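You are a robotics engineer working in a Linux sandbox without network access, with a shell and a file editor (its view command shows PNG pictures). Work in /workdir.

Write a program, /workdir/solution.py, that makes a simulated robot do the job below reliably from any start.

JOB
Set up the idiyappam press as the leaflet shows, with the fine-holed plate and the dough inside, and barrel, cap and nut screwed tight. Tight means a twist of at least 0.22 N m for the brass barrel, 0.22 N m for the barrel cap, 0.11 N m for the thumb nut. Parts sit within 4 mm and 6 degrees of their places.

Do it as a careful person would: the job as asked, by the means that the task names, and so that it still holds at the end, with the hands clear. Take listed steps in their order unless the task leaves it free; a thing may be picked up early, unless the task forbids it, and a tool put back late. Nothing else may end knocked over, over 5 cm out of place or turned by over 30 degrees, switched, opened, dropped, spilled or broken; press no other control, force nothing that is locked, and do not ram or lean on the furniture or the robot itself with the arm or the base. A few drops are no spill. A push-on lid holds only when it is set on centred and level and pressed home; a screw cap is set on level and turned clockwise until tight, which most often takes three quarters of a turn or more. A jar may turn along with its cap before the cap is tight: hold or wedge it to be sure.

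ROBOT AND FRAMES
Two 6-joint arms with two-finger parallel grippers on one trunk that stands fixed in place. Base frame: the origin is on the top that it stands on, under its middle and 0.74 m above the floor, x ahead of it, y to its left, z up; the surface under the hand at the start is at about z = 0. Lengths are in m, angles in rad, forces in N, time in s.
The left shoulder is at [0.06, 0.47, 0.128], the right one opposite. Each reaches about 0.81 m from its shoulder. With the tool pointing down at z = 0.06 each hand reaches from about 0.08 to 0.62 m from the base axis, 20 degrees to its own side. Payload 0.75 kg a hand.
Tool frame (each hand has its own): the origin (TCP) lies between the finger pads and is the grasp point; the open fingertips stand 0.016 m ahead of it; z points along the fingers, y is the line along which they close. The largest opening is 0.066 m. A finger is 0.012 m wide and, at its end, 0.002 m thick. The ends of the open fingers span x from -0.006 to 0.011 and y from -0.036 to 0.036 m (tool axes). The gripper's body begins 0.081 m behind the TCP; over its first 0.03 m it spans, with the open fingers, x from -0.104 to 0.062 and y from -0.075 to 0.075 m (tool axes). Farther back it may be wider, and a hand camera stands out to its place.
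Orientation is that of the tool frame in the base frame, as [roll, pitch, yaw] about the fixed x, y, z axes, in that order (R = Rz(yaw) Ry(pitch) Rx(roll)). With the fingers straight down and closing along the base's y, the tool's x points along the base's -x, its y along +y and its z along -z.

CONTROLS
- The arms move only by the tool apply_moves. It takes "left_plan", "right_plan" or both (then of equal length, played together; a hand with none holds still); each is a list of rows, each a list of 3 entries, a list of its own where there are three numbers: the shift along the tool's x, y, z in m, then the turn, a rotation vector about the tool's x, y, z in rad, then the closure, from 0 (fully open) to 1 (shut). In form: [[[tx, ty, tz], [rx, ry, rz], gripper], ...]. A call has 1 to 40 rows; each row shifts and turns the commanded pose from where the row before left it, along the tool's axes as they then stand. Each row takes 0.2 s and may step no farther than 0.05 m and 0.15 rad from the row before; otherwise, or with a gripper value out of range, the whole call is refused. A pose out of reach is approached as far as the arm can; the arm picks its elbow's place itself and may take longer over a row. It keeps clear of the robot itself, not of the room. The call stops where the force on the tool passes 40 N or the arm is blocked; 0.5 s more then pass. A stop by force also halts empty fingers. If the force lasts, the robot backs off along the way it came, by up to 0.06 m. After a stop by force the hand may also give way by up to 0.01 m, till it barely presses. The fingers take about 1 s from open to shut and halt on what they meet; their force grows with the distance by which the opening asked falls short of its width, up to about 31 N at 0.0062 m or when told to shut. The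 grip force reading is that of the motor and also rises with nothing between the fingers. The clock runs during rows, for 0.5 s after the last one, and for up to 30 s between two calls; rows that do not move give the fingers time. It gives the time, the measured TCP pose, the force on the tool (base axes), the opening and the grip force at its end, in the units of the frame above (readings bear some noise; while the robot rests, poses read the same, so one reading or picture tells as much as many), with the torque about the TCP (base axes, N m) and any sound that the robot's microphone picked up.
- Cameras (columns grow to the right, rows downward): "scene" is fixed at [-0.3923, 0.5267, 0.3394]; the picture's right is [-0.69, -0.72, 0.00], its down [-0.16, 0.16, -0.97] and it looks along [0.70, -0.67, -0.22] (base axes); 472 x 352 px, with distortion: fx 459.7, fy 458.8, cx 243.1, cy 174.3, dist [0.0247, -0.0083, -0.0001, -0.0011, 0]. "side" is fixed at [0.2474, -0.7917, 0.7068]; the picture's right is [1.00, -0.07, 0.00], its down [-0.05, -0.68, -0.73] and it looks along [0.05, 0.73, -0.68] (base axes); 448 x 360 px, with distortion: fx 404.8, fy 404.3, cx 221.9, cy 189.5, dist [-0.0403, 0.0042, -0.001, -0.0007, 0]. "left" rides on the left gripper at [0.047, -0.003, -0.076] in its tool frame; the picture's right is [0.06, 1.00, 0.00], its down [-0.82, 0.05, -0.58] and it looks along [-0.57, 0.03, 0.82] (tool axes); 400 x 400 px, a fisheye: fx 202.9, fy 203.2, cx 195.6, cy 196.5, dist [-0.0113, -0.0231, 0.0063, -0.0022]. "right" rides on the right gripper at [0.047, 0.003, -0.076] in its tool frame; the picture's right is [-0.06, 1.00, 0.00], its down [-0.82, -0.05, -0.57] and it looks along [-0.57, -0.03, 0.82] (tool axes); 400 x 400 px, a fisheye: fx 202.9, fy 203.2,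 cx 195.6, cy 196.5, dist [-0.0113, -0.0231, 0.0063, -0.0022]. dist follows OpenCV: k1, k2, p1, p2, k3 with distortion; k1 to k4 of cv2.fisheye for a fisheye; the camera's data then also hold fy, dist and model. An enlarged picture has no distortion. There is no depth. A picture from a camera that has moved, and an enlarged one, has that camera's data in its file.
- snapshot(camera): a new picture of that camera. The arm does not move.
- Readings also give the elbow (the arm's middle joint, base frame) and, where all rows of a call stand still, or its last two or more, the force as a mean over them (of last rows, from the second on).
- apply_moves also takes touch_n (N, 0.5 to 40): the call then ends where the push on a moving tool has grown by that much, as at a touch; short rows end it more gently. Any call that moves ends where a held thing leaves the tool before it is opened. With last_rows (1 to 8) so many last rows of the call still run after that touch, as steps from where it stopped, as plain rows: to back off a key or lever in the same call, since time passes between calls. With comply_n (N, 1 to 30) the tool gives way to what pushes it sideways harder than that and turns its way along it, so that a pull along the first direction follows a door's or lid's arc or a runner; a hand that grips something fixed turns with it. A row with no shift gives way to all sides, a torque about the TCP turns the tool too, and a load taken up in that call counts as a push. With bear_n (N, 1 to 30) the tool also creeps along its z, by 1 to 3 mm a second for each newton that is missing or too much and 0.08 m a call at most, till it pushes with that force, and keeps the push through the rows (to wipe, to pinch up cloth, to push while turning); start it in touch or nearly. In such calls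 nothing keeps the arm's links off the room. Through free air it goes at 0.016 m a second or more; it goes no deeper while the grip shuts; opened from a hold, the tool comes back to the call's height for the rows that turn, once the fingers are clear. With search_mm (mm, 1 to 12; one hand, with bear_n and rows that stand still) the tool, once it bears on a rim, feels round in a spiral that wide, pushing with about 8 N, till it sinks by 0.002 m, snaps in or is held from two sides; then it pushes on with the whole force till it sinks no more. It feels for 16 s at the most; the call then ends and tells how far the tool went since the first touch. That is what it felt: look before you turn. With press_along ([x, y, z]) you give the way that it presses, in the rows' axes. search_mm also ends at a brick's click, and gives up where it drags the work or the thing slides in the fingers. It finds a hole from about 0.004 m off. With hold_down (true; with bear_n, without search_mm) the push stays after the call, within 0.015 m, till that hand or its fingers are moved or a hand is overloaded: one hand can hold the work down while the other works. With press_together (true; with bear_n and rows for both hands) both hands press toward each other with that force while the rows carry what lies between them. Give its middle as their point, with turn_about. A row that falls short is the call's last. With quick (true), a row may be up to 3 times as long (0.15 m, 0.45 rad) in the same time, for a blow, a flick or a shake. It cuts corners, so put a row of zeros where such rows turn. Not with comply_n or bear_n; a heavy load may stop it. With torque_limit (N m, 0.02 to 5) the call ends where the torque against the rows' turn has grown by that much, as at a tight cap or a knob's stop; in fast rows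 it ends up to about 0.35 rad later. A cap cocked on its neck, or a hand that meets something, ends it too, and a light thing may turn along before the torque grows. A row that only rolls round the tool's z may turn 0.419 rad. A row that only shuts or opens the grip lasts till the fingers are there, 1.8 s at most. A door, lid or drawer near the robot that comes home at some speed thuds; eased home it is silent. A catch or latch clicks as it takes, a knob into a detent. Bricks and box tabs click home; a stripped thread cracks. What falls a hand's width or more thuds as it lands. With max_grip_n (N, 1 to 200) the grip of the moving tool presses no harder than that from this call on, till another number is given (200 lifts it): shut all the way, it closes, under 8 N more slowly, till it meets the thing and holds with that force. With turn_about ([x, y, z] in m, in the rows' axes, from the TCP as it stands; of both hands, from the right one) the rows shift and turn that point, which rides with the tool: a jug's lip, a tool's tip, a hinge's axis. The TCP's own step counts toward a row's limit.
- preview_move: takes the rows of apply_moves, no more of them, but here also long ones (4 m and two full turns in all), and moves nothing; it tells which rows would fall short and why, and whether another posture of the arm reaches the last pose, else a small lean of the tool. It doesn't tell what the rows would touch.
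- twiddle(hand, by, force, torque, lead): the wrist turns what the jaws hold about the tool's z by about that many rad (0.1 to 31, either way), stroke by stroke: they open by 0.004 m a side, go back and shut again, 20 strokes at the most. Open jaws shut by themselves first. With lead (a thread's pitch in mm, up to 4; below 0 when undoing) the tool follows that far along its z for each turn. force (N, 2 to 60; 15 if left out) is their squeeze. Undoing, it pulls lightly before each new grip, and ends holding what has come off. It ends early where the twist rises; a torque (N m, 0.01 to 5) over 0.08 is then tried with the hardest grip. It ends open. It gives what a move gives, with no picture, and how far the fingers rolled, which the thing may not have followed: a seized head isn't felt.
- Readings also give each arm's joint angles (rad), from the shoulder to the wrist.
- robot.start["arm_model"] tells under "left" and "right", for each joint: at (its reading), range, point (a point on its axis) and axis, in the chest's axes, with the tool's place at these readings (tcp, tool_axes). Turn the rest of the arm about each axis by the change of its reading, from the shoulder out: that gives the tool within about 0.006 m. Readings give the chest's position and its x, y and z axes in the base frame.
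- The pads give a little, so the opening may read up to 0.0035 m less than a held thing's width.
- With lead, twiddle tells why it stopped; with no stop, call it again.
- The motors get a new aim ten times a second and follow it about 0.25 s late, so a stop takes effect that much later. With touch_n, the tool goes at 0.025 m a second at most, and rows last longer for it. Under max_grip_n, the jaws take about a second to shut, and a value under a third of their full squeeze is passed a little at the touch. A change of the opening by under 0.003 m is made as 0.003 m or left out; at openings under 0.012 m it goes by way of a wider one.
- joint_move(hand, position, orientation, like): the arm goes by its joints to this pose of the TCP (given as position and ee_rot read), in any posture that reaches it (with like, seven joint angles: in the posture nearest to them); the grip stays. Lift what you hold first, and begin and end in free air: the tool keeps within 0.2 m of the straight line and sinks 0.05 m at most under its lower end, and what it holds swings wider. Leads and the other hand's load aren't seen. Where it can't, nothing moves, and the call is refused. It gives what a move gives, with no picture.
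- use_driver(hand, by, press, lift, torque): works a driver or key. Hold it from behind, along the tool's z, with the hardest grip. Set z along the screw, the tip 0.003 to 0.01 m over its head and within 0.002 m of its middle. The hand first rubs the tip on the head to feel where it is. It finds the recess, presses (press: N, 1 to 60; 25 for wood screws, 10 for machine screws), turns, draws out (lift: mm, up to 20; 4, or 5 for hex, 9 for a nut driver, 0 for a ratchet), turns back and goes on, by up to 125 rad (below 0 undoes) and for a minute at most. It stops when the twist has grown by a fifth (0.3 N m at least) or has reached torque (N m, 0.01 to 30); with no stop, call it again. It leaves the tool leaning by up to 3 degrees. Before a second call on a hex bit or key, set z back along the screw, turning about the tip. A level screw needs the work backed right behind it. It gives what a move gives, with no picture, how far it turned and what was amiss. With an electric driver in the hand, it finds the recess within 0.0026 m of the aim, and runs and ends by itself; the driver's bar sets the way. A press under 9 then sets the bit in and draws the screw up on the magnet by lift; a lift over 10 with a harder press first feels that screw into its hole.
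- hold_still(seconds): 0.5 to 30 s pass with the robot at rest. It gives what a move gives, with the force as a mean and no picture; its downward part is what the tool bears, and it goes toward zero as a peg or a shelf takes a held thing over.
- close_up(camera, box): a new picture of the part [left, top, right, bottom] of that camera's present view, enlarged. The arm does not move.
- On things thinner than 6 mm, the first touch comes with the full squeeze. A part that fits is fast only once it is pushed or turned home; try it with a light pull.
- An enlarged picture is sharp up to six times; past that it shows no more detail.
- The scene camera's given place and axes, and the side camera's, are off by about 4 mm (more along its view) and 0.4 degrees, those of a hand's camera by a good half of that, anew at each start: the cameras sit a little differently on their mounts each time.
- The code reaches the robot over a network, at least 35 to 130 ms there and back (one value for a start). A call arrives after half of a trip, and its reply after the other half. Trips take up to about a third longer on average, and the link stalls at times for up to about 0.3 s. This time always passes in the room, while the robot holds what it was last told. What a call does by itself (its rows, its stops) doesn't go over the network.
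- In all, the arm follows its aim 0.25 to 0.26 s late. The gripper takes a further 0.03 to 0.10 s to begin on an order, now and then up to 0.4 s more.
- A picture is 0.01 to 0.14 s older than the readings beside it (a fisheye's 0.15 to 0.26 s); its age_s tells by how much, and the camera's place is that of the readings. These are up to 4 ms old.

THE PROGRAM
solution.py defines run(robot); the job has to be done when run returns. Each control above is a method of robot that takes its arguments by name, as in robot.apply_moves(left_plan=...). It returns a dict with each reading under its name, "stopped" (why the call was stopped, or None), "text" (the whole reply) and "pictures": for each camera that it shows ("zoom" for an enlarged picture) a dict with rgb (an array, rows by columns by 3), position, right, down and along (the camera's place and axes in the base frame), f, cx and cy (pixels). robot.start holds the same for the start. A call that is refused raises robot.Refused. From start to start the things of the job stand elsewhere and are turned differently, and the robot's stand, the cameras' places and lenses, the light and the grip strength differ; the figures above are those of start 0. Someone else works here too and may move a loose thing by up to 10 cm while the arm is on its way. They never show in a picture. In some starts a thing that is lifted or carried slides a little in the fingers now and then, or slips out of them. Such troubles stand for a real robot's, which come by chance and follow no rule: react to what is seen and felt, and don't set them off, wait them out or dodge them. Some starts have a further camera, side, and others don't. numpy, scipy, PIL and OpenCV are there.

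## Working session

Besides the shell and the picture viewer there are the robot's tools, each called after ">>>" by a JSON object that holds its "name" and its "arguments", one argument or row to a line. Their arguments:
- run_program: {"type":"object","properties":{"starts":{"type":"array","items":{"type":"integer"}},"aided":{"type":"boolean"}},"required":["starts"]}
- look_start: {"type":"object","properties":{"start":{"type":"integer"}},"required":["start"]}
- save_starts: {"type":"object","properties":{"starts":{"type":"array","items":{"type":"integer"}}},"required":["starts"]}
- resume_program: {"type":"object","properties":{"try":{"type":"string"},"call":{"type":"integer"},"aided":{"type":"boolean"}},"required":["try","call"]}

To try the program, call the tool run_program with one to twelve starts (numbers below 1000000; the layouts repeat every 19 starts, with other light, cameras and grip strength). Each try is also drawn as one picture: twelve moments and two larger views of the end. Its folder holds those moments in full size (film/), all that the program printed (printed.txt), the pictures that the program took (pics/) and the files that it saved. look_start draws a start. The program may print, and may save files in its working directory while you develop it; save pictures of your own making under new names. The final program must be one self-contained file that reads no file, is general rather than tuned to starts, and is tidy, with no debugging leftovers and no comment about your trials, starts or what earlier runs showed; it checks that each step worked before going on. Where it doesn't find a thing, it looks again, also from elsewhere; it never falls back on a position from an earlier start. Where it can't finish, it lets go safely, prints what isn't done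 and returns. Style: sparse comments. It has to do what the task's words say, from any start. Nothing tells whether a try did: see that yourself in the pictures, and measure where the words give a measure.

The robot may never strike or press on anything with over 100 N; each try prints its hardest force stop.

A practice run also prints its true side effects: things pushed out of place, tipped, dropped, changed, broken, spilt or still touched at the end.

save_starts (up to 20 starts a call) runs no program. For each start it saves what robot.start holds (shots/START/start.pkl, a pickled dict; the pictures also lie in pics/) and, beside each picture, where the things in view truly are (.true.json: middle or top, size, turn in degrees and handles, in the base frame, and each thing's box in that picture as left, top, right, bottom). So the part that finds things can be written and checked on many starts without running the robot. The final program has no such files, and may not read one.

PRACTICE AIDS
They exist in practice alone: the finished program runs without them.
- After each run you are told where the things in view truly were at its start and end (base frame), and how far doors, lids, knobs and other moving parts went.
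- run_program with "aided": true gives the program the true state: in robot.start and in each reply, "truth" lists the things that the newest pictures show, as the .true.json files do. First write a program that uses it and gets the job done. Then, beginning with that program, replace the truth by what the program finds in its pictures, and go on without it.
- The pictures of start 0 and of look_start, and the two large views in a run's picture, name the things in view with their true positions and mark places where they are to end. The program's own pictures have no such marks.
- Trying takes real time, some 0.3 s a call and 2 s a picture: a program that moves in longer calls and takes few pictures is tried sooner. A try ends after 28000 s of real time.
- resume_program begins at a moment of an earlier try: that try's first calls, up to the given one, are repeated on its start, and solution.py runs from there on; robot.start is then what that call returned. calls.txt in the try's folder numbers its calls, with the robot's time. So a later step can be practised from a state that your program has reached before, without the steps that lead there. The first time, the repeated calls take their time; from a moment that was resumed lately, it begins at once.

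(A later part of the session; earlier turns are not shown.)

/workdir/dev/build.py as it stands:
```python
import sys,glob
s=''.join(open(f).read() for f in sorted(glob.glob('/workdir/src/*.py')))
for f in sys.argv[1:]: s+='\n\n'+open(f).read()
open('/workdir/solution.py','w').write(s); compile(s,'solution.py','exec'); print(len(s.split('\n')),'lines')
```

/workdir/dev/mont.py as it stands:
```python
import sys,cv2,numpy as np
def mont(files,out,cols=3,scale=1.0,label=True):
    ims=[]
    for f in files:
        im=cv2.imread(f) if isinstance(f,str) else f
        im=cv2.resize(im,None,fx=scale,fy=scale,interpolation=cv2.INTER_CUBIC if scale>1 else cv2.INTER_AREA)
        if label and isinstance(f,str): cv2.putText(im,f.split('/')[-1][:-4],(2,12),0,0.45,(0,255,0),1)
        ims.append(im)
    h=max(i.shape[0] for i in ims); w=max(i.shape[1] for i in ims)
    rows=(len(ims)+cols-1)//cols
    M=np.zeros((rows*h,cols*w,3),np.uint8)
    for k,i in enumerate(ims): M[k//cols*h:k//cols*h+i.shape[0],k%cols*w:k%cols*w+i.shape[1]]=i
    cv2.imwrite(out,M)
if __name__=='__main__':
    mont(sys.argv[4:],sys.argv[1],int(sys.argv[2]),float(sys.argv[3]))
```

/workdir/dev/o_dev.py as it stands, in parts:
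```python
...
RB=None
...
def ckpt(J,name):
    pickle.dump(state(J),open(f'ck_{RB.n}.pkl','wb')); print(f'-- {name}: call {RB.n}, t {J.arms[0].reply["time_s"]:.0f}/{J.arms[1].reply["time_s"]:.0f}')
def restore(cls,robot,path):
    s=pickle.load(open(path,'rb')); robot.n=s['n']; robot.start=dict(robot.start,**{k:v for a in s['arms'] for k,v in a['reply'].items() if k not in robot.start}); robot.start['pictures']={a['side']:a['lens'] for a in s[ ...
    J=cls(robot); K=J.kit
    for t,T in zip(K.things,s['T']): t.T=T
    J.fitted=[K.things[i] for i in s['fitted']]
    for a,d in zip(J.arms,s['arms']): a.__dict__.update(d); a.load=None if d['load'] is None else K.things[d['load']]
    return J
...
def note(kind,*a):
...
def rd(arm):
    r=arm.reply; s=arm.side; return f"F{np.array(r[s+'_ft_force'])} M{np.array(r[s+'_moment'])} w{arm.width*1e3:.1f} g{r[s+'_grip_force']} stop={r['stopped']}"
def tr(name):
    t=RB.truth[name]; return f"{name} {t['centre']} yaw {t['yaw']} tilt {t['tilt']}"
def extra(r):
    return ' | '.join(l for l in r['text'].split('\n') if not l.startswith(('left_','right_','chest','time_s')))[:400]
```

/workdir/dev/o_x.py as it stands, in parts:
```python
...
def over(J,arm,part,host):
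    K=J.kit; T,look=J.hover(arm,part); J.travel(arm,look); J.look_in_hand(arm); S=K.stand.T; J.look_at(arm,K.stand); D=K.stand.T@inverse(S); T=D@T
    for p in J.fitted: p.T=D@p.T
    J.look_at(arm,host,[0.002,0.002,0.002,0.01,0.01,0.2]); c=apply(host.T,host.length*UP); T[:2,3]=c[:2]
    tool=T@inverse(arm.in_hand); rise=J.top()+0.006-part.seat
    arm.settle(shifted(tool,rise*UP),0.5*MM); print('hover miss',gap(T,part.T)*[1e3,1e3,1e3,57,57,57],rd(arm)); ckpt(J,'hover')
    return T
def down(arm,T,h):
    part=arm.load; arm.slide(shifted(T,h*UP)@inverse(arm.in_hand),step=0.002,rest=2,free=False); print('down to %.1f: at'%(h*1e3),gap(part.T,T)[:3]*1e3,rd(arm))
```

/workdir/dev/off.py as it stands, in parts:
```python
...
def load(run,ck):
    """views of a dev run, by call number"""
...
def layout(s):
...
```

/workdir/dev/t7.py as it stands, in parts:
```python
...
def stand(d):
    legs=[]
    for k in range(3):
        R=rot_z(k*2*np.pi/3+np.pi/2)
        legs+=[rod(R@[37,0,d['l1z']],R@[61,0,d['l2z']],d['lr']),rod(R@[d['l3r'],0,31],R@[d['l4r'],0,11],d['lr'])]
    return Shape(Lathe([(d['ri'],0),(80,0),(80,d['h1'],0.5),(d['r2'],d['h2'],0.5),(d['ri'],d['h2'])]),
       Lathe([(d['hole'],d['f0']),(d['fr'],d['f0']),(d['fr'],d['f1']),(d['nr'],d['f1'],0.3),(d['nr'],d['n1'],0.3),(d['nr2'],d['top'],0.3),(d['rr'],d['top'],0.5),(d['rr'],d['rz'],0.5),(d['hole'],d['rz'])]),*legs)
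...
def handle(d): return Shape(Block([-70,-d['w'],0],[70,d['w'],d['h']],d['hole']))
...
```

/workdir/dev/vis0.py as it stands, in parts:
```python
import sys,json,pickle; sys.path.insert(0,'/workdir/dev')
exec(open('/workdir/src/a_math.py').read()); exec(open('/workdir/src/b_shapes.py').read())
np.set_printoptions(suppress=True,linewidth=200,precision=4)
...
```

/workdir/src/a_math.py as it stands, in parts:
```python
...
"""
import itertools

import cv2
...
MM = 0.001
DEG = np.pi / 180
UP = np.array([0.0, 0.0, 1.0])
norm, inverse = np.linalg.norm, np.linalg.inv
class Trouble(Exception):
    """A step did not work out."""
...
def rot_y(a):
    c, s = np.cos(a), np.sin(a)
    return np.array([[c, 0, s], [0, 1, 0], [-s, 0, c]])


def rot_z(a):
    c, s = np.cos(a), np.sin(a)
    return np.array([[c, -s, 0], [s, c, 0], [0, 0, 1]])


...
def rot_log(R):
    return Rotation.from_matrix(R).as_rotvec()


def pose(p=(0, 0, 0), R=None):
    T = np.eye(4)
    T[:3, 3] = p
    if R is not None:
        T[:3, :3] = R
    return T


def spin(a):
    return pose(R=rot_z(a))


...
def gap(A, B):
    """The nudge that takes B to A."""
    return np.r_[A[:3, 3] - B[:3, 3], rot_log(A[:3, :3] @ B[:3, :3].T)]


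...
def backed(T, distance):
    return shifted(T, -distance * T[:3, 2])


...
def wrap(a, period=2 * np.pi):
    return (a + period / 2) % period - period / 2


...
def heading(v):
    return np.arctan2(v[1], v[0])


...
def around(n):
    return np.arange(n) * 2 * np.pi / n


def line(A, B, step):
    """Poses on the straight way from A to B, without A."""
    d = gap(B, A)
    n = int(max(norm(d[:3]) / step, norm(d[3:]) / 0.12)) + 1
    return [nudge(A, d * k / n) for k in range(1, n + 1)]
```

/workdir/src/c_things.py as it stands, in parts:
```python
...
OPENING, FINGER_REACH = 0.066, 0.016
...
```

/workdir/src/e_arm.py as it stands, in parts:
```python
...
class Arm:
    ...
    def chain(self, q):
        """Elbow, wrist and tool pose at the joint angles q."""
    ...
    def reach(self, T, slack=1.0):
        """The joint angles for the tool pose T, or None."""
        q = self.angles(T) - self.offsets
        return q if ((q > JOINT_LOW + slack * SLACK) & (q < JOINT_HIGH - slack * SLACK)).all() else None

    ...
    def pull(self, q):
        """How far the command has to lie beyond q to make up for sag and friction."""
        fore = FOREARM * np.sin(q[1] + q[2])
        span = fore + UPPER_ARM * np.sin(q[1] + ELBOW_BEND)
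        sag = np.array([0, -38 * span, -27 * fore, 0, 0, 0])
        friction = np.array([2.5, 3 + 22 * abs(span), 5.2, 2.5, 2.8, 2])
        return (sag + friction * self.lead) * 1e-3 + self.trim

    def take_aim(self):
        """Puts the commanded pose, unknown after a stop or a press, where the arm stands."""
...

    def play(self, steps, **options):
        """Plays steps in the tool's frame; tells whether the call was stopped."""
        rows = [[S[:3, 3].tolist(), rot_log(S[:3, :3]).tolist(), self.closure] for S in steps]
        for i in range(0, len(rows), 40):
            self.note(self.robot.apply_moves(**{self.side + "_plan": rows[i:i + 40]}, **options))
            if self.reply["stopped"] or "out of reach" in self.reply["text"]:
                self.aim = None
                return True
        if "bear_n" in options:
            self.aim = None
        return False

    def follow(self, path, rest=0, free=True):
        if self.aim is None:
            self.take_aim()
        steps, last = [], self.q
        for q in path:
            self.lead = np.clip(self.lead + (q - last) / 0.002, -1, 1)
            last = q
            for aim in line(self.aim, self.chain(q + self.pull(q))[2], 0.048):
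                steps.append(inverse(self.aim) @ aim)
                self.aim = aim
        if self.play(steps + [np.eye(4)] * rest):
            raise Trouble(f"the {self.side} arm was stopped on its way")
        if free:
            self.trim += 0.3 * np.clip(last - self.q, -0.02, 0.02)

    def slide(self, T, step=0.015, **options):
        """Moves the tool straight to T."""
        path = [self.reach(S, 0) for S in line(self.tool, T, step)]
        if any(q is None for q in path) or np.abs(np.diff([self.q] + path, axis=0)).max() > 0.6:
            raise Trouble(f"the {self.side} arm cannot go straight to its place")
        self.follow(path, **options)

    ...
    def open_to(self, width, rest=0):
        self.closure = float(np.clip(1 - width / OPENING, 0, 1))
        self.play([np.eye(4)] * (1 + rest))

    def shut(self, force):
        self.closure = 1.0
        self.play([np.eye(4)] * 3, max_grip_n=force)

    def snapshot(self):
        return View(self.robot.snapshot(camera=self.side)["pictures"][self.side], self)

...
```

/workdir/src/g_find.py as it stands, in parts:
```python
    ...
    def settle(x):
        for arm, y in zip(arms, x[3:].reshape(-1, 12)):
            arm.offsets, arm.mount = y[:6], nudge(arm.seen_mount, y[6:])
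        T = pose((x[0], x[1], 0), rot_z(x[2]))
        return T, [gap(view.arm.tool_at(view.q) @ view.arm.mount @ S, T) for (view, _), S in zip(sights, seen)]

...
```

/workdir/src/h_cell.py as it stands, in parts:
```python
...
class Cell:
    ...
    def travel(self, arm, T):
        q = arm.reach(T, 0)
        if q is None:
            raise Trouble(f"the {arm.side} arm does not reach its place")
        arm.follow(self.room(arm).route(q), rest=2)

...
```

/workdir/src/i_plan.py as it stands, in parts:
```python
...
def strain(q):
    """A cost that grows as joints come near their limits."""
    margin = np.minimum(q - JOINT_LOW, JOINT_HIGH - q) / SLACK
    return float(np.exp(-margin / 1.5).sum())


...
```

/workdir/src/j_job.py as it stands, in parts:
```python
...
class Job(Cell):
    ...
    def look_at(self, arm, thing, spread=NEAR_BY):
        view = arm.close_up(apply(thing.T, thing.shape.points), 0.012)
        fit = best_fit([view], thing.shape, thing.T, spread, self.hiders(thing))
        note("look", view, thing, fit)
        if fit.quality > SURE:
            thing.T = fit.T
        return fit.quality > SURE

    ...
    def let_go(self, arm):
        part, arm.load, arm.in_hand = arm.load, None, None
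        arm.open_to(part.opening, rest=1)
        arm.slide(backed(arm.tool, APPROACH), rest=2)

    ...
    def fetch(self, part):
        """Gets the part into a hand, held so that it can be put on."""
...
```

```bash
cd /workdir/dev; cat > t33.py <<'E'
from off import *
def steady(a,t,r=0.066): return spin(a)@pose((r,0,0.008))@spin(0)@pose(R=rot_y(np.pi+np.pi/2-t))
print(steady(0,0.2))
for s in range(19):
    J=layout(s); K=J.kit; S=K.stand.T
    for p in K.parts: p.T=S@pose(p.seat*UP)
    out=[]
    for arm in J.arms:
        room=J.room(arm,K.handle,alone=True); row=''
        for a in around(36):
            best=9
            for t in (0,0.17,0.33):
                T=pose(S[:3,3]+0.199*UP)@steady(a,t); q=arm.reach(T); q2=arm.reach(backed(T,0.05))
                if q is not None and q2 is not None and np.abs(q-q2).max()<0.7 and min(room.gap(q,0.05),room.gap(q2,0.05))>0.015: best=min(best,strain(q))
            row+='.' if best==9 else str(min(int(best*5),9))
        out.append(row)
    print('%2d'%s,S[:2,3],*out)
E
python3 t33.py; python3 -c "
import pickle
s=pickle.load(open('/workdir/shots/0/start.pkl','rb')); print([(j['range']) for j in s['arm_model']['left']['joints']] if 'joints' in s['arm_model']['left'] else s['arm_model']['left'])"
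```

```text
[[-0.2   0.   -0.98  0.07]
 [ 0.    1.    0.    0.  ]
 [ 0.98  0.   -0.2   0.01]
 [ 0.    0.    0.    1.  ]]
 0 [ 0.29 -0.08] ....2000000......................... .........................10000000...
 1 [0.23 0.1 ] ...10000001......................... ..........................2000001...
 2 [ 0.27 -0.09] ....1000001......................... .........................21000000...
 3 [0.18 0.  ] ..100000013......................... ..........................410000001.
 4 [0.23 0.03] ...10000001......................... ..........................10000001..
 5 [0.19 0.01] ..100000012......................... ..........................300000001.
 6 [ 0.22 -0.09] ....0000002......................... .........................410000001..
 7 [ 0.16 -0.06] ..20000001.......................... ..........................410000001.
 8 [0.28 0.01] ....000000023....................... ........................330000000...
 9 [0.16 0.05] ..100000014......................... ...........................10000001.
10 [ 0.23 -0.11] ......00002......................... ..........................110000....
11 [0.2  0.04] ...00000012......................... ..........................30000001..
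12 [ 0.26 -0.1 ] .....000001......................... .........................2100000....
13 [ 0.26 -0.05] ....0000001......................... .........................310000001..
14 [0.29 0.01] ....00000002........................ ........................320000001...
15 [ 0.19 -0.03] ...00000004......................... ..........................2100000...
16 [ 0.33 -0.05] .....0000001........................ .......................2.1000000....
17 [0.33 0.07] ....1000000132...................... .........................1000001....
18 [ 0.39 -0.02] ......000000.20..................... ......................0.20000001....
{'at': [0.95679, 0.56706, 0.0, 0.73862, 0.0007, 1.85354, 0.9512], 'range': [[-3.05433, 3.05433], [-1.81514, 1.22173], [0.0, 0.0], [0.03491, 3.10669], [-3.05433, 3.05433], [-1.8326, 2.19911], [-3.05433, 3.05433]], 'point': [[0.06, 0.47, -0.048], [0.06, 0.47, 0.0], [0.06, 0.47, 0.0], [0.1818, 0.2972, 0.2211], [0.293, 0.1395, 0.2735], [0.3486, 0.0606, 0.2997], [0.3475, 0.0621, 0.1949]], 'axis': [[0.0, 0.0, -1.0], [0.8173, 0.5762, 0.0], [0.0, 0.0, 0.0], [0.8173, 0.5762, 0.0], [-0.5561, 0.7888, -0.2619], [0.8174, 0.5761, -0.0007], [0.0107, -0.0141, 0.9998]], 'slides': [False, False, False, False, False, False, False], 'tcp': [0.3466, 0.0634, 0.1], 'tool_axes': [[-0.9999, 0.0048, 0.01], [0.005, 0.9999, 0.014], [-0.0099, 0.0141, -0.9999]]}
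```

```bash
cd /workdir; cat > dev/o_e.py <<'E'
def steady(a,t,r=0.066): return spin(a)@pose((r,0,0.008))@pose(R=rot_y(np.pi+np.pi/2-t))
def go(robot):
    J=restore(Job,robot,'/workdir/runs/025_start0/ck_245.pkl'); K=J.kit; arm=J.arms[1]; H=J.arms[0]
    arm.slide(pose(K.handle.T[:3,3]+2*MM*UP,rot_z(73*DEG-wrap(heading(K.handle.T[:,0]),np.pi))@K.handle.T[:3,:3])@inverse(arm.in_hand),rest=2)
    J.let_go(arm); J.fitted.append(K.handle); J.look_at(arm,K.handle); print(tr('cross handle'),tr('brass plunger'))
    K.nut.T=pose(np.r_[0.539,-0.313,0]); part=K.nut; arm=J.fetch(part)
    a=0 if K.handle.T[1,0]>0 else np.pi; G=steady(a,0.17)
    H.open_to(0.05); J.travel(H,backed(K.handle.T@G,0.05)); J.look_at(H,K.handle); H.slide(backed(K.handle.T@G,0.02),rest=2); J.look_at(H,K.handle)
    H.settle(K.handle.T@G,1*MM); J.look_at(H,K.handle); H.shut(200); print(rd(H)); J.look_at(H,K.handle); print(tr('cross handle'),tr('brass plunger'),tr('press stand')); ckpt(J,'held')
    T=over(J,arm,part,K.plunger)
    for h in (0.012,0.007,0.004): down(arm,T,h); H.snapshot(); print(tr('thumb nut'),tr('brass plunger'))
    ckpt(J,'nut on'); print(arm.q)
E
python3 dev/build.py dev/o_dev.py dev/o_x.py dev/o_e.py
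```

```text
1410 lines
```

>>> {"name": "resume_program", "arguments": {
  "try": "025_start0",
  "call": 245,
  "aided": true
}}

```text
start 0: the program ran to its end; ended at 555 s after 0 calls; force stops 0; side effects: press handle is still touched; picture: runs/029_start0/film.png
truly, at the start (base frame, m): press stand middle [0.288, -0.08, 0.036], turned -119.0 degrees; fine-holed plate middle [0.416, 0.177, 0.026], turned -92.0 degrees; dough roll middle [0.211, 0.283, 0.027], turned -58.0 degrees; brass plunger middle [0.253, -0.29, 0.053], turned 158.0 degrees; cross handle middle [0.437, -0.178, 0.008], turned -89.0 degrees; brass barrel middle [0.24, 0.124, 0.029], turned 37.0 degrees; barrel cap middle [0.287, -0.397, 0.012], turned 59.0 degrees; thumb nut middle [0.536, -0.312, 0.01], turned -102.0 degrees; slotted plate middle [0.413, 0.097, 0.026], turned -62.0 degrees; plate rest middle [0.416, 0.177, 0.011], turned -92.0 degrees; star plate middle [0.418, 0.257, 0.026], turned -92.0 degrees; leaflet middle [0.645, -0.022, 0.133], turned -84.0 degrees; steel saucer middle [0.211, 0.283, 0.006], turned -58.0 degrees
truly, at the end (base frame, m): press stand middle [0.288, -0.081, 0.036], turned -119.0 degrees; brass plunger middle [0.288, -0.081, 0.171], turned -89.0 degrees; cross handle middle [0.288, -0.082, 0.205], turned 4.0 degrees; brass barrel middle [0.288, -0.081, 0.1], turned -120.0 degrees; barrel cap middle [0.288, -0.081, 0.14], turned -49.0 degrees; thumb nut middle [0.536, -0.312, 0.01], turned -102.0 degrees; slotted plate middle [0.413, 0.097, 0.026], turned -62.0 degrees; steel saucer middle [0.211, 0.283, 0.006], turned -58.0 degrees; star plate middle [0.418, 0.257, 0.026], turned -92.0 degrees; plate rest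 middle [0.416, 0.177, 0.011], turned -92.0 degrees; leaflet middle [0.645, -0.022, 0.133], turned -84.0 degrees; steel canister middle [0.69, 0.52, 0.068], turned -76.0 degrees
Traceback (most recent call last):
  File "solution.py", line 1355, in run
    try: go(RB)
         ~~^^^^
  File "solution.py", line 1401, in go
    arm.slide(pose(K.handle.T[:3,3]+2*MM*UP,rot_z(73*DEG-wrap(heading(K.handle.T[:,0]),np.pi))@K.handle.T[:3,:3])@inverse(arm.in_hand),rest=2)
    ~~~~~~~~~^^^^^^^^^^^^^^^^^^^^^^^^^^^^^^^^^^^^^^^^^^^^^^^^^^^^^^^^^^^^^^^^^^^^^^^^^^^^^^^^^^^^^^^^^^^^^^^^^^^^^^^^^^^^^^^^^^^^^^^^^^^^^^^^^
  File "solution.py", line 639, in slide
    raise Trouble(f"the {self.side} arm cannot go straight to its place")
<run_path>.Trouble: the right arm cannot go straight to its place
```

```bash
cd /workdir; head -12 runs/029_start0/printed.txt; python3 dev/mont.py /tmp/m.png 4 0.9 $(ls runs/029_start0/v*.png | tail -7) $(ls runs/029_start0/pics/*left.png | tail -1)
```

```text
Traceback (most recent call last):
  File "solution.py", line 1355, in run
    try: go(RB)
         ~~^^^^
  File "solution.py", line 1401, in go
    arm.slide(pose(K.handle.T[:3,3]+2*MM*UP,rot_z(73*DEG-wrap(heading(K.handle.T[:,0]),np.pi))@K.handle.T[:3,:3])@inverse(arm.in_hand),rest=2)
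    ~~~~~~~~~^^^^^^^^^^^^^^^^^^^^^^^^^^^^^^^^^^^^^^^^^^^^^^^^^^^^^^^^^^^^^^^^^^^^^^^^^^^^^^^^^^^^^^^^^^^^^^^^^^^^^^^^^^^^^^^^^^^^^^^^^^^^^^^^^
  File "solution.py", line 639, in slide
    raise Trouble(f"the {self.side} arm cannot go straight to its place")
<run_path>.Trouble: the right arm cannot go straight to its place
ls: cannot access 'runs/029_start0/v*.png': No such file or directory
ls: cannot access 'runs/029_start0/pics/*left.png': No such file or directory
Traceback (most recent call last):
  File "/workdir/dev/mont.py", line 15, in <module>
    mont(sys.argv[4:],sys.argv[1],int(sys.argv[2]),float(sys.argv[3]))
    ~~~~^^^^^^^^^^^^^^^^^^^^^^^^^^^^^^^^^^^^^^^^^^^^^^^^^^^^^^^^^^^^^^
  File "/workdir/dev/mont.py", line 9, in mont
    h=max(i.shape[0] for i in ims); w=max(i.shape[1] for i in ims)
ValueError: max() iterable argument is empty
```

```bash
cd /workdir; sed -i 's/rot_z(73\*DEG-wrap/rot_z(-107*DEG-wrap/' dev/o_e.py; python3 dev/build.py dev/o_dev.py dev/o_x.py dev/o_e.py
```

```text
1410 lines
```

>>> {"name": "resume_program", "arguments": {
  "try": "025_start0",
  "call": 245,
  "aided": true
}}

```text
start 0: the program ran to its end; ended at 608 s after 39 calls; force stops 0; side effects: press handle is still touched; press nut is still touched; picture: runs/030_start0/film.png
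truly, at the start (base frame, m): press stand middle [0.288, -0.08, 0.036], turned -119.0 degrees; fine-holed plate middle [0.416, 0.177, 0.026], turned -92.0 degrees; dough roll middle [0.211, 0.283, 0.027], turned -58.0 degrees; brass plunger middle [0.253, -0.29, 0.053], turned 158.0 degrees; cross handle middle [0.437, -0.178, 0.008], turned -89.0 degrees; brass barrel middle [0.24, 0.124, 0.029], turned 37.0 degrees; barrel cap middle [0.287, -0.397, 0.012], turned 59.0 degrees; thumb nut middle [0.536, -0.312, 0.01], turned -102.0 degrees; slotted plate middle [0.413, 0.097, 0.026], turned -62.0 degrees; plate rest middle [0.416, 0.177, 0.011], turned -92.0 degrees; star plate middle [0.418, 0.257, 0.026], turned -92.0 degrees; leaflet middle [0.645, -0.022, 0.133], turned -84.0 degrees; steel saucer middle [0.211, 0.283, 0.006], turned -58.0 degrees
truly, at the end (base frame, m): press stand middle [0.288, -0.081, 0.036], turned -119.0 degrees; brass plunger middle [0.288, -0.082, 0.172], turned 171.0 degrees; cross handle middle [0.288, -0.082, 0.207], turned -107.0 degrees; brass barrel middle [0.288, -0.081, 0.1], turned -120.0 degrees; barrel cap middle [0.288, -0.081, 0.14], turned -49.0 degrees; thumb nut middle [0.288, -0.082, 0.229], turned 51.0 degrees; slotted plate middle [0.413, 0.097, 0.026], turned -62.0 degrees; plate rest middle [0.416, 0.177, 0.011], turned -92.0 degrees; star plate middle [0.418, 0.257, 0.026], turned -92.0 degrees; leaflet middle [0.645, -0.022, 0.133], turned -84.0 degrees; steel saucer middle [0.211, 0.283, 0.006], turned -58.0 degrees
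 look handle q0.79 d [-0.2 -0.4  0.9  0.   0.4 -0.1] err [ 3.3 -2.1  0.5] #249
cross handle [0.287, -0.081, 0.207] yaw -107.0 tilt 0 brass plunger [0.287, -0.081, 0.173] yaw 172.0 tilt 0
hop nut right tilt 0 None
 look nut q0.67 d [-0.9 -0.1 -1.1  0.3  0.1 -0.5] err [ 2.6 -1.2 -1.9] #252
 look nut q0.69 d [-0.3 -0.1 -0.  -0.1  0.2  1.1] err [ 2.3 -1.2 -1.9] #254
 grip miss [-0.   0.1 -0.2  0.3 -0.   0. ]
 look nut q0.69 d [ 0.2 -0.2  0.5  0.3  0.1 -0.5] err [ 2.5 -1.4 -1.4] #259
 hand nut q0.70 d [ 0.1 -0.1  0.1  0.   0.   0. ] err [ 2.5 -1.6 -0.9] #262
 look handle q0.78 d [-0.9  2.7 -0.6 -0.   0.4  0.1] err [ 2.5  0.6 -0.1] #265
 look handle q0.80 d [ 0.4 -0.2  0.3  0.   0.2  0.1] err [2.9 0.5 0.3] #267
 look handle q0.79 d [-0.3 -0.2 -0.5  0.1  0.2  0.1] err [ 2.7  0.2 -0.2] #270
F[-2.9  3.2  0.7] M[-0.1   0.08  0.05] w22.9 g31.2 stop=None
 look handle q0.79 d [ 0.3  0.4  0.2  0.1 -0.3 -0.4] err [ 2.9  0.6 -0. ] #272
cross handle [0.287, -0.081, 0.207] yaw -107.0 tilt 0 brass plunger [0.287, -0.081, 0.173] yaw 172.0 tilt 0 press stand [0.288, -0.081, 0.036] yaw -119.0 tilt 0
-- held: call 272, t 592/578
 hand nut q0.71 d [0.  0.  0.2 0.1 0.2 0. ] err [ 3.7 -1.6  1.8] #274
 look stand q0.70 d [-0.4 -0.  -0.2 -0.2  0.1  0.1] err [ 1.4 -0.7  0.1] #275
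 look plunger q0.72 d [-0.1  0.3  0.9  0.8  0.3 -5.1] err [ 2.4 -0.6  2.8] #276
hover miss [  0.01  -0.3  -18.63   0.09  -0.07  -0.06] F[3.5 7.2 2.1] M[-0.13  0.08  0.  ] w26.7 g30.7 stop=None
-- hover: call 278, t 592/603
down to 12.0: at [ 0.71  0.11 12.93] F[4.3 8.  3.4] M[-0.13  0.16  0.01] w26.7 g30.9 stop=None
thumb nut [0.288, -0.082, 0.236] yaw 51.0 tilt 0 brass plunger [0.288, -0.082, 0.173] yaw 171.0 tilt 0
down to 7.0: at [0.21 0.32 7.83] F[5.1 8.9 2.5] M[-0.18  0.11 -0.01] w26.7 g30.9 stop=None
thumb nut [0.288, -0.082, 0.23] yaw 51.0 tilt 0 brass plunger [0.288, -0.082, 0.173] yaw 171.0 tilt 0
down to 4.0: at [ 0.18 -0.11  6.45] F[4.6 8.2 4.5] M[-0.23  0.11 -0.01] w26.7 g31.4 stop=None
thumb nut [0.288, -0.082, 0.229] yaw 51.0 tilt 0 brass plunger [0.288, -0.082, 0.172] yaw 171.0 tilt 0
-- nut on: call 284, t 592/608
[ 1.03  0.32  1.09  0.01  1.73 -1.82]
```

```bash
cd /workdir; head -12 runs/030_start0/printed.txt; python3 dev/mont.py /tmp/m.png 4 0.9 $(ls runs/030_start0/v*.png | tail -7) $(ls runs/030_start0/pics/*left.png | tail -1)
```

```text
 look handle q0.79 d [-0.2 -0.4  0.9  0.   0.4 -0.1] err [ 3.3 -2.1  0.5] #249
cross handle [0.287, -0.081, 0.207] yaw -107.0 tilt 0 brass plunger [0.287, -0.081, 0.173] yaw 172.0 tilt 0
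hop nut right tilt 0 None
 look nut q0.67 d [-0.9 -0.1 -1.1  0.3  0.1 -0.5] err [ 2.6 -1.2 -1.9] #252
 look nut q0.69 d [-0.3 -0.1 -0.  -0.1  0.2  1.1] err [ 2.3 -1.2 -1.9] #254
 grip miss [-0.   0.1 -0.2  0.3 -0.   0. ]
 look nut q0.69 d [ 0.2 -0.2  0.5  0.3  0.1 -0.5] err [ 2.5 -1.4 -1.4] #259
 hand nut q0.70 d [ 0.1 -0.1  0.1  0.   0.   0. ] err [ 2.5 -1.6 -0.9] #262
 look handle q0.78 d [-0.9  2.7 -0.6 -0.   0.4  0.1] err [ 2.5  0.6 -0.1] #265
 look handle q0.80 d [ 0.4 -0.2  0.3  0.   0.2  0.1] err [2.9 0.5 0.3] #267
 look handle q0.79 d [-0.3 -0.2 -0.5  0.1  0.2  0.1] err [ 2.7  0.2 -0.2] #270
F[-2.9  3.2  0.7] M[-0.1   0.08  0.05] w22.9 g31.2 stop=None
```

View /tmp/m.png

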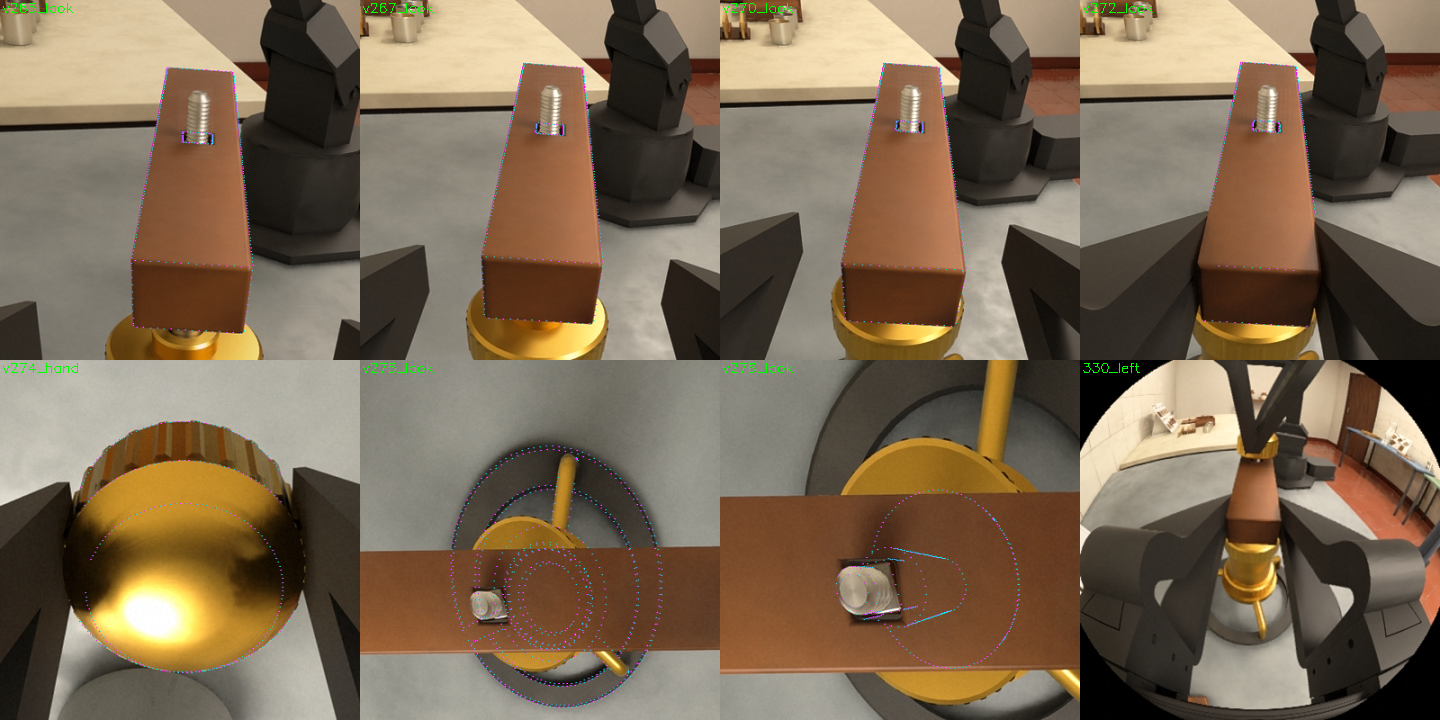

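```bash
cd /workdir; cat > dev/o_e.py <<'E'
def roll(arm,q6,lead,step=0.14,**o):
    n=int(abs(q6-arm.q[5])/step)+1; a=arm.sign*(q6-arm.q[5])/n; aim=arm.aim; S=pose((0,0,lead*a/6.283),rot_z(a)); t0=arm.reply['time_s']; q0=arm.q[5]
    st=arm.play([S]*n,**o)
    if not st: arm.aim=aim@np.linalg.matrix_power(S,n)
    print(f'roll {arm.q[5]-q0:.2f} z {arm.tool[2,3]*1e3:.1f} dt {arm.reply["time_s"]-t0:.0f}',rd(arm)); return st
def show(H): H.snapshot(); print('    ',*[f"{RB.truth[n]['centre'][2]}/{RB.truth[n]['yaw']}" for n in('thumb nut','brass plunger','cross handle','press stand')])
def go(robot):
    J=restore(Job,robot,'/workdir/runs/030_start0/ck_284.pkl'); K=J.kit; arm=J.arms[1]; H=J.arms[0]; arm.load=arm.in_hand=None
    for i in range(6):
        st=roll(arm,2.7,0.001,torque_limit=0.15); show(H)
        if st: break
        arm.open_to(0.038,rest=1); roll(arm,-2.7,0,0.4); arm.shut(200); ckpt(J,'stroke')
    arm.note(robot.hold_still(seconds=1)); print(rd(arm),rd(H)); show(H)
    arm.open_to(0.038,rest=1); show(H); print(rd(arm),rd(H))
E
python3 dev/build.py dev/o_dev.py dev/o_x.py dev/o_e.py
```

```text
1412 lines
```

>>> {"name": "resume_program", "arguments": {
  "try": "030_start0",
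  "call": 284,
  "aided": true
}}

```text
start 0: the program ran to its end; ended at 673 s after 21 calls; force stops 0; side effects: press handle is still touched; picture: runs/031_start0/film.png
truly, at the start (base frame, m): press stand middle [0.288, -0.08, 0.036], turned -119.0 degrees; fine-holed plate middle [0.416, 0.177, 0.026], turned -92.0 degrees; dough roll middle [0.211, 0.283, 0.027], turned -58.0 degrees; brass plunger middle [0.253, -0.29, 0.053], turned 158.0 degrees; cross handle middle [0.437, -0.178, 0.008], turned -89.0 degrees; brass barrel middle [0.24, 0.124, 0.029], turned 37.0 degrees; barrel cap middle [0.287, -0.397, 0.012], turned 59.0 degrees; thumb nut middle [0.536, -0.312, 0.01], turned -102.0 degrees; slotted plate middle [0.413, 0.097, 0.026], turned -62.0 degrees; plate rest middle [0.416, 0.177, 0.011], turned -92.0 degrees; star plate middle [0.418, 0.257, 0.026], turned -92.0 degrees; leaflet middle [0.645, -0.022, 0.133], turned -84.0 degrees; steel saucer middle [0.211, 0.283, 0.006], turned -58.0 degrees
truly, at the end (base frame, m): press stand middle [0.288, -0.081, 0.036], turned -119.0 degrees; brass plunger middle [0.288, -0.082, 0.169], turned 158.0 degrees; cross handle middle [0.288, -0.082, 0.205], turned -107.0 degrees; brass barrel middle [0.288, -0.081, 0.1], turned -120.0 degrees; barrel cap middle [0.288, -0.081, 0.14], turned -49.0 degrees; thumb nut middle [0.288, -0.082, 0.223], turned -40.0 degrees; slotted plate middle [0.413, 0.097, 0.026], turned -62.0 degrees; plate rest middle [0.416, 0.177, 0.011], turned -92.0 degrees; star plate middle [0.418, 0.257, 0.026], turned -92.0 degrees; leaflet middle [0.645, -0.022, 0.133], turned -84.0 degrees; steel saucer middle [0.211, 0.283, 0.006], turned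 -58.0 degrees
roll 4.50 z 240.3 dt 7 F[ 0.2  2.1 -2.8] M[ 0.07 -0.05  0.  ] w26.7 g31.5 stop=None
     0.229/153.0 0.173/154.0 0.207/-107.0 0.036/-119.0
roll -5.38 z 241.1 dt 3 F[2.3 3.7 1.3] M[-0.06  0.14  0.02] w37.8 g0.1 stop=None
-- stroke: call 289, t 592/621
roll 5.40 z 240.9 dt 8 F[-0.4  0.8  0.7] M[-0.04  0.07  0.02] w26.9 g30.5 stop=None
     0.227/-156.0 0.172/155.0 0.207/-107.0 0.036/-119.0
roll -5.39 z 241.8 dt 3 F[2.7 4.9 3.5] M[-0.12  0.15  0.03] w37.8 g0.0 stop=None
-- stroke: call 294, t 592/636
roll 5.39 z 241.7 dt 8 F[-1.4  0.7 -0.1] M[-0.04  0.21  0.02] w26.9 g31.2 stop=None
     0.226/-104.0 0.171/154.0 0.206/-107.0 0.036/-119.0
roll -5.39 z 242.4 dt 3 F[0.3 2.8 0.6] M[-0.11  0.07  0.01] w37.8 g0.0 stop=None
-- stroke: call 299, t 592/650
roll 5.39 z 242.9 dt 8 F[1.7 3.1 2.3] M[-0.2   0.2   0.01] w26.5 g31.1 stop=None
     0.225/-51.0 0.171/155.0 0.206/-107.0 0.036/-119.0
roll -5.39 z 243.0 dt 3 F[ 0.5  0.5 -0.7] M[ 0.13 -0.08  0.02] w38.4 g0.1 stop=None
-- stroke: call 304, t 592/665
Traceback (most recent call last):
  File "solution.py", line 1355, in run
    try: go(RB)
         ~~^^^^
  File "solution.py", line 1407, in go
    st=roll(arm,2.7,0.001,torque_limit=0.15); show(H)
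  File "solution.py", line 1401, in roll
    if not st: arm.aim=aim@np.linalg.matrix_power(S,n)
                       ~~~^~~~~~~~~~~~~~~~~~~~~~~~~~~~
ValueError: matmul: Input operand 0 does not have enough dimensions (has 0, gufunc core with signature (n?,k),(k,m?)->(n?,m?) requires 1)
```

```bash
cd /workdir; python3 -c "
import pickle
L=pickle.load(open('runs/031_start0/log.pkl','rb'))
for n,k,r in L:
    if n in('apply_moves',): p=k['right_plan']; print(r['call'],len(p),[[round(x,5) for x in v] for v in p[0][:2]],round(p[0][2],2),r['right_position'],r['right_joint angles'][:4],r['right_gripper_width'],r['left_position'],r['stopped'],[l for l in r['text'].split('\n') if not l.startswith(('left','chest','right','time'))])
"
```

```text
285 33 [[0.0, 0.0, 2e-05], [0.0, 0.0, 0.13684]] 1.0 [0.2878, -0.0852, 0.2422] [1.03, 0.319, 0.0, 1.091] 0.0267 [0.309, -0.0185, 0.2122] None []
287 2 [[0.0, 0.0, 0.0], [0.0, 0.0, 0.0]] 0.42 [0.2887, -0.0859, 0.2425] [1.03, 0.319, 0.0, 1.093] 0.0378 [0.3095, -0.0182, 0.212] None []
288 14 [[0.0, 0.0, -0.0], [0.0, 0.0, -0.38532]] 0.42 [0.2883, -0.0863, 0.243] [1.03, 0.318, 0.0, 1.091] 0.0378 [0.3095, -0.0181, 0.2117] None []
289 3 [[0.0, 0.0, 0.0], [0.0, 0.0, 0.0]] 1.0 [0.288, -0.0856, 0.2421] [1.03, 0.318, 0.0, 1.094] 0.0269 [0.3096, -0.0181, 0.2116] None []
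290 39 [[0.0, 0.0, 2e-05], [0.0, 0.0, 0.1385]] 1.0 [0.2879, -0.0861, 0.2428] [1.03, 0.316, 0.0, 1.096] 0.0269 [0.3093, -0.0184, 0.2119] None []
292 2 [[0.0, 0.0, 0.0], [0.0, 0.0, 0.0]] 0.42 [0.2879, -0.0861, 0.2429] [1.03, 0.316, 0.0, 1.094] 0.0378 [0.3096, -0.0182, 0.2117] None []
293 14 [[0.0, 0.0, -0.0], [0.0, 0.0, -0.38593]] 0.42 [0.288, -0.0859, 0.2437] [1.03, 0.314, 0.0, 1.093] 0.0378 [0.3092, -0.0182, 0.2112] None []
294 3 [[0.0, 0.0, 0.0], [0.0, 0.0, 0.0]] 1.0 [0.2879, -0.0859, 0.2437] [1.03, 0.314, 0.0, 1.093] 0.0269 [0.3092, -0.0182, 0.2112] None []
295 39 [[0.0, 0.0, 2e-05], [0.0, 0.0, 0.13833]] 1.0 [0.2881, -0.0864, 0.2436] [1.026, 0.314, 0.0, 1.096] 0.0269 [0.3089, -0.0184, 0.2112] None []
297 2 [[0.0, 0.0, 0.0], [0.0, 0.0, 0.0]] 0.42 [0.2886, -0.0869, 0.2438] [1.028, 0.314, 0.0, 1.094] 0.0378 [0.3091, -0.0183, 0.2111] None []
298 14 [[0.0, 0.0, -0.0], [0.0, 0.0, -0.38557]] 0.42 [0.2885, -0.0868, 0.2443] [1.028, 0.312, 0.0, 1.094] 0.0378 [0.3092, -0.0183, 0.2108] None []
299 3 [[0.0, 0.0, 0.0], [0.0, 0.0, 0.0]] 1.0 [0.2876, -0.0861, 0.2445] [1.03, 0.312, 0.0, 1.094] 0.0265 [0.3092, -0.0183, 0.2108] None []
300 39 [[0.0, 0.0, 2e-05], [0.0, 0.0, 0.13841]] 1.0 [0.2881, -0.0868, 0.2448] [1.026, 0.312, 0.0, 1.093] 0.0265 [0.3089, -0.0185, 0.2112] None []
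302 2 [[0.0, 0.0, 0.0], [0.0, 0.0, 0.0]] 0.42 [0.2888, -0.0872, 0.2449] [1.026, 0.312, 0.0, 1.093] 0.0384 [0.3091, -0.0183, 0.211] None []
303 14 [[0.0, 0.0, -0.0], [0.0, 0.0, -0.38567]] 0.42 [0.2893, -0.0872, 0.2449] [1.026, 0.312, 0.0, 1.093] 0.0384 [0.3093, -0.0183, 0.2108] None []
304 3 [[0.0, 0.0, 0.0], [0.0, 0.0, 0.0]] 1.0 [0.2869, -0.0866, 0.251] [1.03, 0.3, 0.0, 1.091] 0.0 [0.3096, -0.0181, 0.2105] stopped in row 1 (right hand): the held thing left the tool; the commanded pose is now the measured one ['stopped in row 1 (right hand): the held thing left the tool; the commanded pose is now the measured one']
305 39 [[0.0, 0.0, 2e-05], [0.0, 0.0, 0.13829]] 1.0 [0.2872, -0.0867, 0.251] [1.03, 0.3, 0.0, 1.091] 0.0 [0.3094, -0.018, 0.2101] None []
```

```bash
cd /workdir; cat > dev/o_e.py <<'E'
def show(H): H.snapshot(); print('    ',*[f"{RB.truth[n]['centre'][2]}/{RB.truth[n]['yaw']}" for n in('thumb nut','brass plunger','cross handle','press stand')])
def go(robot):
    J=restore(Job,robot,'/workdir/runs/030_start0/ck_284.pkl'); K=J.kit; arm=J.arms[1]; H=J.arms[0]; arm.load=arm.in_hand=None
    P=np.r_[arm.tool[:2,3],0.2365]; arm.open_to(0.04,rest=1)
    for i in range(8):
        arm.settle(pose(P,arm.tool[:3,:3]),0.7*MM)
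        q0=arm.q; z0=arm.tool[2,3]; t0=arm.reply['time_s']; arm.note(RB.twiddle(hand=arm.side,by=6.28,force=12,torque=0.17)); arm.aim=None; arm.closure=1-arm.width/OPENING
        print(extra(arm.reply),'w%.0f'%(arm.width*1e3),'q6 %.2f z0 %.1f d %s dt %.0f'%(arm.q[5],z0*1e3,(arm.tool[:3,3]-P)*1e3,arm.reply['time_s']-t0)); show(H); ckpt(J,'tw')
        if arm.reply['stopped']: break
E
python3 dev/build.py dev/o_dev.py dev/o_x.py dev/o_e.py
```

```text
1407 lines
```

>>> {"name": "resume_program", "arguments": {
  "try": "030_start0",
  "call": 284,
  "aided": true
}}

```text
start 0: the program ran to its end; ended at 800 s after 23 calls; force stops 0; side effects: press handle is still touched; picture: runs/032_start0/film.png
truly, at the start (base frame, m): press stand middle [0.288, -0.08, 0.036], turned -119.0 degrees; fine-holed plate middle [0.416, 0.177, 0.026], turned -92.0 degrees; dough roll middle [0.211, 0.283, 0.027], turned -58.0 degrees; brass plunger middle [0.253, -0.29, 0.053], turned 158.0 degrees; cross handle middle [0.437, -0.178, 0.008], turned -89.0 degrees; brass barrel middle [0.24, 0.124, 0.029], turned 37.0 degrees; barrel cap middle [0.287, -0.397, 0.012], turned 59.0 degrees; thumb nut middle [0.536, -0.312, 0.01], turned -102.0 degrees; slotted plate middle [0.413, 0.097, 0.026], turned -62.0 degrees; plate rest middle [0.416, 0.177, 0.011], turned -92.0 degrees; star plate middle [0.418, 0.257, 0.026], turned -92.0 degrees; leaflet middle [0.645, -0.022, 0.133], turned -84.0 degrees; steel saucer middle [0.211, 0.283, 0.006], turned -58.0 degrees
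truly, at the end (base frame, m): press stand middle [0.288, -0.081, 0.036], turned -119.0 degrees; brass plunger middle [0.288, -0.082, 0.17], turned 157.0 degrees; cross handle middle [0.288, -0.082, 0.204], turned -107.0 degrees; brass barrel middle [0.288, -0.081, 0.1], turned -120.0 degrees; barrel cap middle [0.288, -0.081, 0.14], turned -49.0 degrees; thumb nut middle [0.288, -0.082, 0.224], turned 26.0 degrees; slotted plate middle [0.413, 0.097, 0.026], turned -62.0 degrees; plate rest middle [0.416, 0.177, 0.011], turned -92.0 degrees; star plate middle [0.418, 0.257, 0.026], turned -92.0 degrees; leaflet middle [0.645, -0.022, 0.133], turned -84.0 degrees; steel saucer middle [0.211, 0.283, 0.006], turned -58.0 degrees
fingers rolled: 6.283 | strokes: 4 w63 q6 2.34 z0 236.6 d [-0.21  0.67 -1.74] dt 35
     0.225/72.0 0.169/155.0 0.205/-107.0 0.036/-119.0
-- tw: call 290, t 592/646
fingers rolled: 6.283 | strokes: 3 w41 q6 2.32 z0 236.5 d [ 0.08 -0.54 -3.86] dt 30
     0.226/74.0 0.171/155.0 0.205/-107.0 0.036/-119.0
-- tw: call 298, t 592/681
fingers rolled: 6.283 | strokes: 6 w63 q6 2.43 z0 235.3 d [-0.22  0.49 -1.07] dt 64
     0.224/81.0 0.17/155.0 0.204/-107.0 0.036/-119.0
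-- tw: call 303, t 592/748
stopped: the force on the tool changed by as much as was asked; the commanded pose is now the measured one | fingers rolled: 1.047 | strokes: 1 w66 q6 2.78 z0 236.6 d [ 1.51  3.88 10.38] dt 50
     0.224/26.0 0.17/157.0 0.204/-107.0 0.036/-119.0
-- tw: call 307, t 592/800
```

```bash
cd /workdir; python3 - <<'E'
p='src/e_arm.py'; s=open(p).read()
a=s.index("    def play(self"); b=s.index("    def slide(self")
s=s[:a]+'''    def play(self, steps, **options):
        """Plays steps in the tool's frame; tells whether the call was stopped."""
        rows = [[S[:3, 3].tolist(), rot_log(S[:3, :3]).tolist(), self.closure] for S in steps]
        for i in range(0, len(rows), 40):
            self.note(self.robot.apply_moves(**{self.side + "_plan": rows[i:i + 40]}, **options))
            if self.reply["stopped"] or "out of reach" in self.reply["text"]:
                self.aim = None
                return True
        known = self.aim is not None and "bear_n" not in options
        self.aim = functools.reduce(np.matmul, steps, self.aim) if known else None
        return False

    def follow(self, path, rest=0, free=True):
        if self.aim is None:
            self.take_aim()
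        aims, last = [self.aim], self.q
        for q in path:
            self.lead = np.clip(self.lead + (q - last) / 0.002, -1, 1)
            last = q
            aims += line(aims[-1], self.chain(q + self.pull(q))[2], 0.048)
        if self.play([inverse(A) @ B for A, B in zip(aims, aims[1:])] + [np.eye(4)] * rest):
            raise Trouble(f"the {self.side} arm was stopped on its way")
        if free:
            self.trim += 0.3 * np.clip(last - self.q, -0.02, 0.02)

    def roll(self, angle, step, pitch=0.0, **options):
        """Turns the tool clockwise about its own axis, following a thread; tells whether it was stopped."""
        n = int(abs(angle) / step) + 1
        return self.play([pose(pitch * angle / (2 * np.pi * n) * UP, rot_z(angle / n))] * n, **options)

'''+s[b:]
open(p,'w').write(s)
p='src/a_math.py'; s=open(p).read()
s=s.replace("import itertools\n","import functools\nimport itertools\n")
open(p,'w').write(s)
E
cat > dev/o_e.py <<'E'
def show(H): H.snapshot(); print('    ',*[f"{RB.truth[n]['centre'][2]}/{RB.truth[n]['yaw']}" for n in('thumb nut','brass plunger','cross handle','press stand')])
def mz(arm): return f"q6 {arm.q[5]:.2f} z {arm.tool[2,3]*1e3:.1f} Mz {arm.reply[arm.side+'_moment'][2]} w{arm.width*1e3:.1f} g{arm.reply[arm.side+'_grip_force']} "+extra(arm.reply)[:110]
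def go(robot):
    J=restore(Job,robot,'/workdir/runs/030_start0/ck_284.pkl'); K=J.kit; arm=J.arms[1]; H=J.arms[0]; arm.load=arm.in_hand=None
    P=np.r_[arm.tool[:2,3],0.2355]; H.open_to(0.027,rest=1)
    for i in range(10):
        arm.open_to(0.038); arm.roll(-2.7-arm.q[5],0.41); arm.settle(pose(P,arm.tool[:3,:3]),0.7*MM); arm.shut(10)
        st=arm.roll(5.0,0.14,0.001,torque_limit=0.06); print(mz(arm)); show(H)
        if st: break
    ckpt(J,'run in'); arm.take_aim(); arm.shut(200); print(mz(arm))
    for lim in (0.17,0.1,0.1,0.1):
        st=arm.roll(0.4,0.015,torque_limit=lim); print(lim,mz(arm)); show(H)
E
python3 dev/build.py dev/o_dev.py dev/o_x.py dev/o_e.py
```

```text
1414 lines
```

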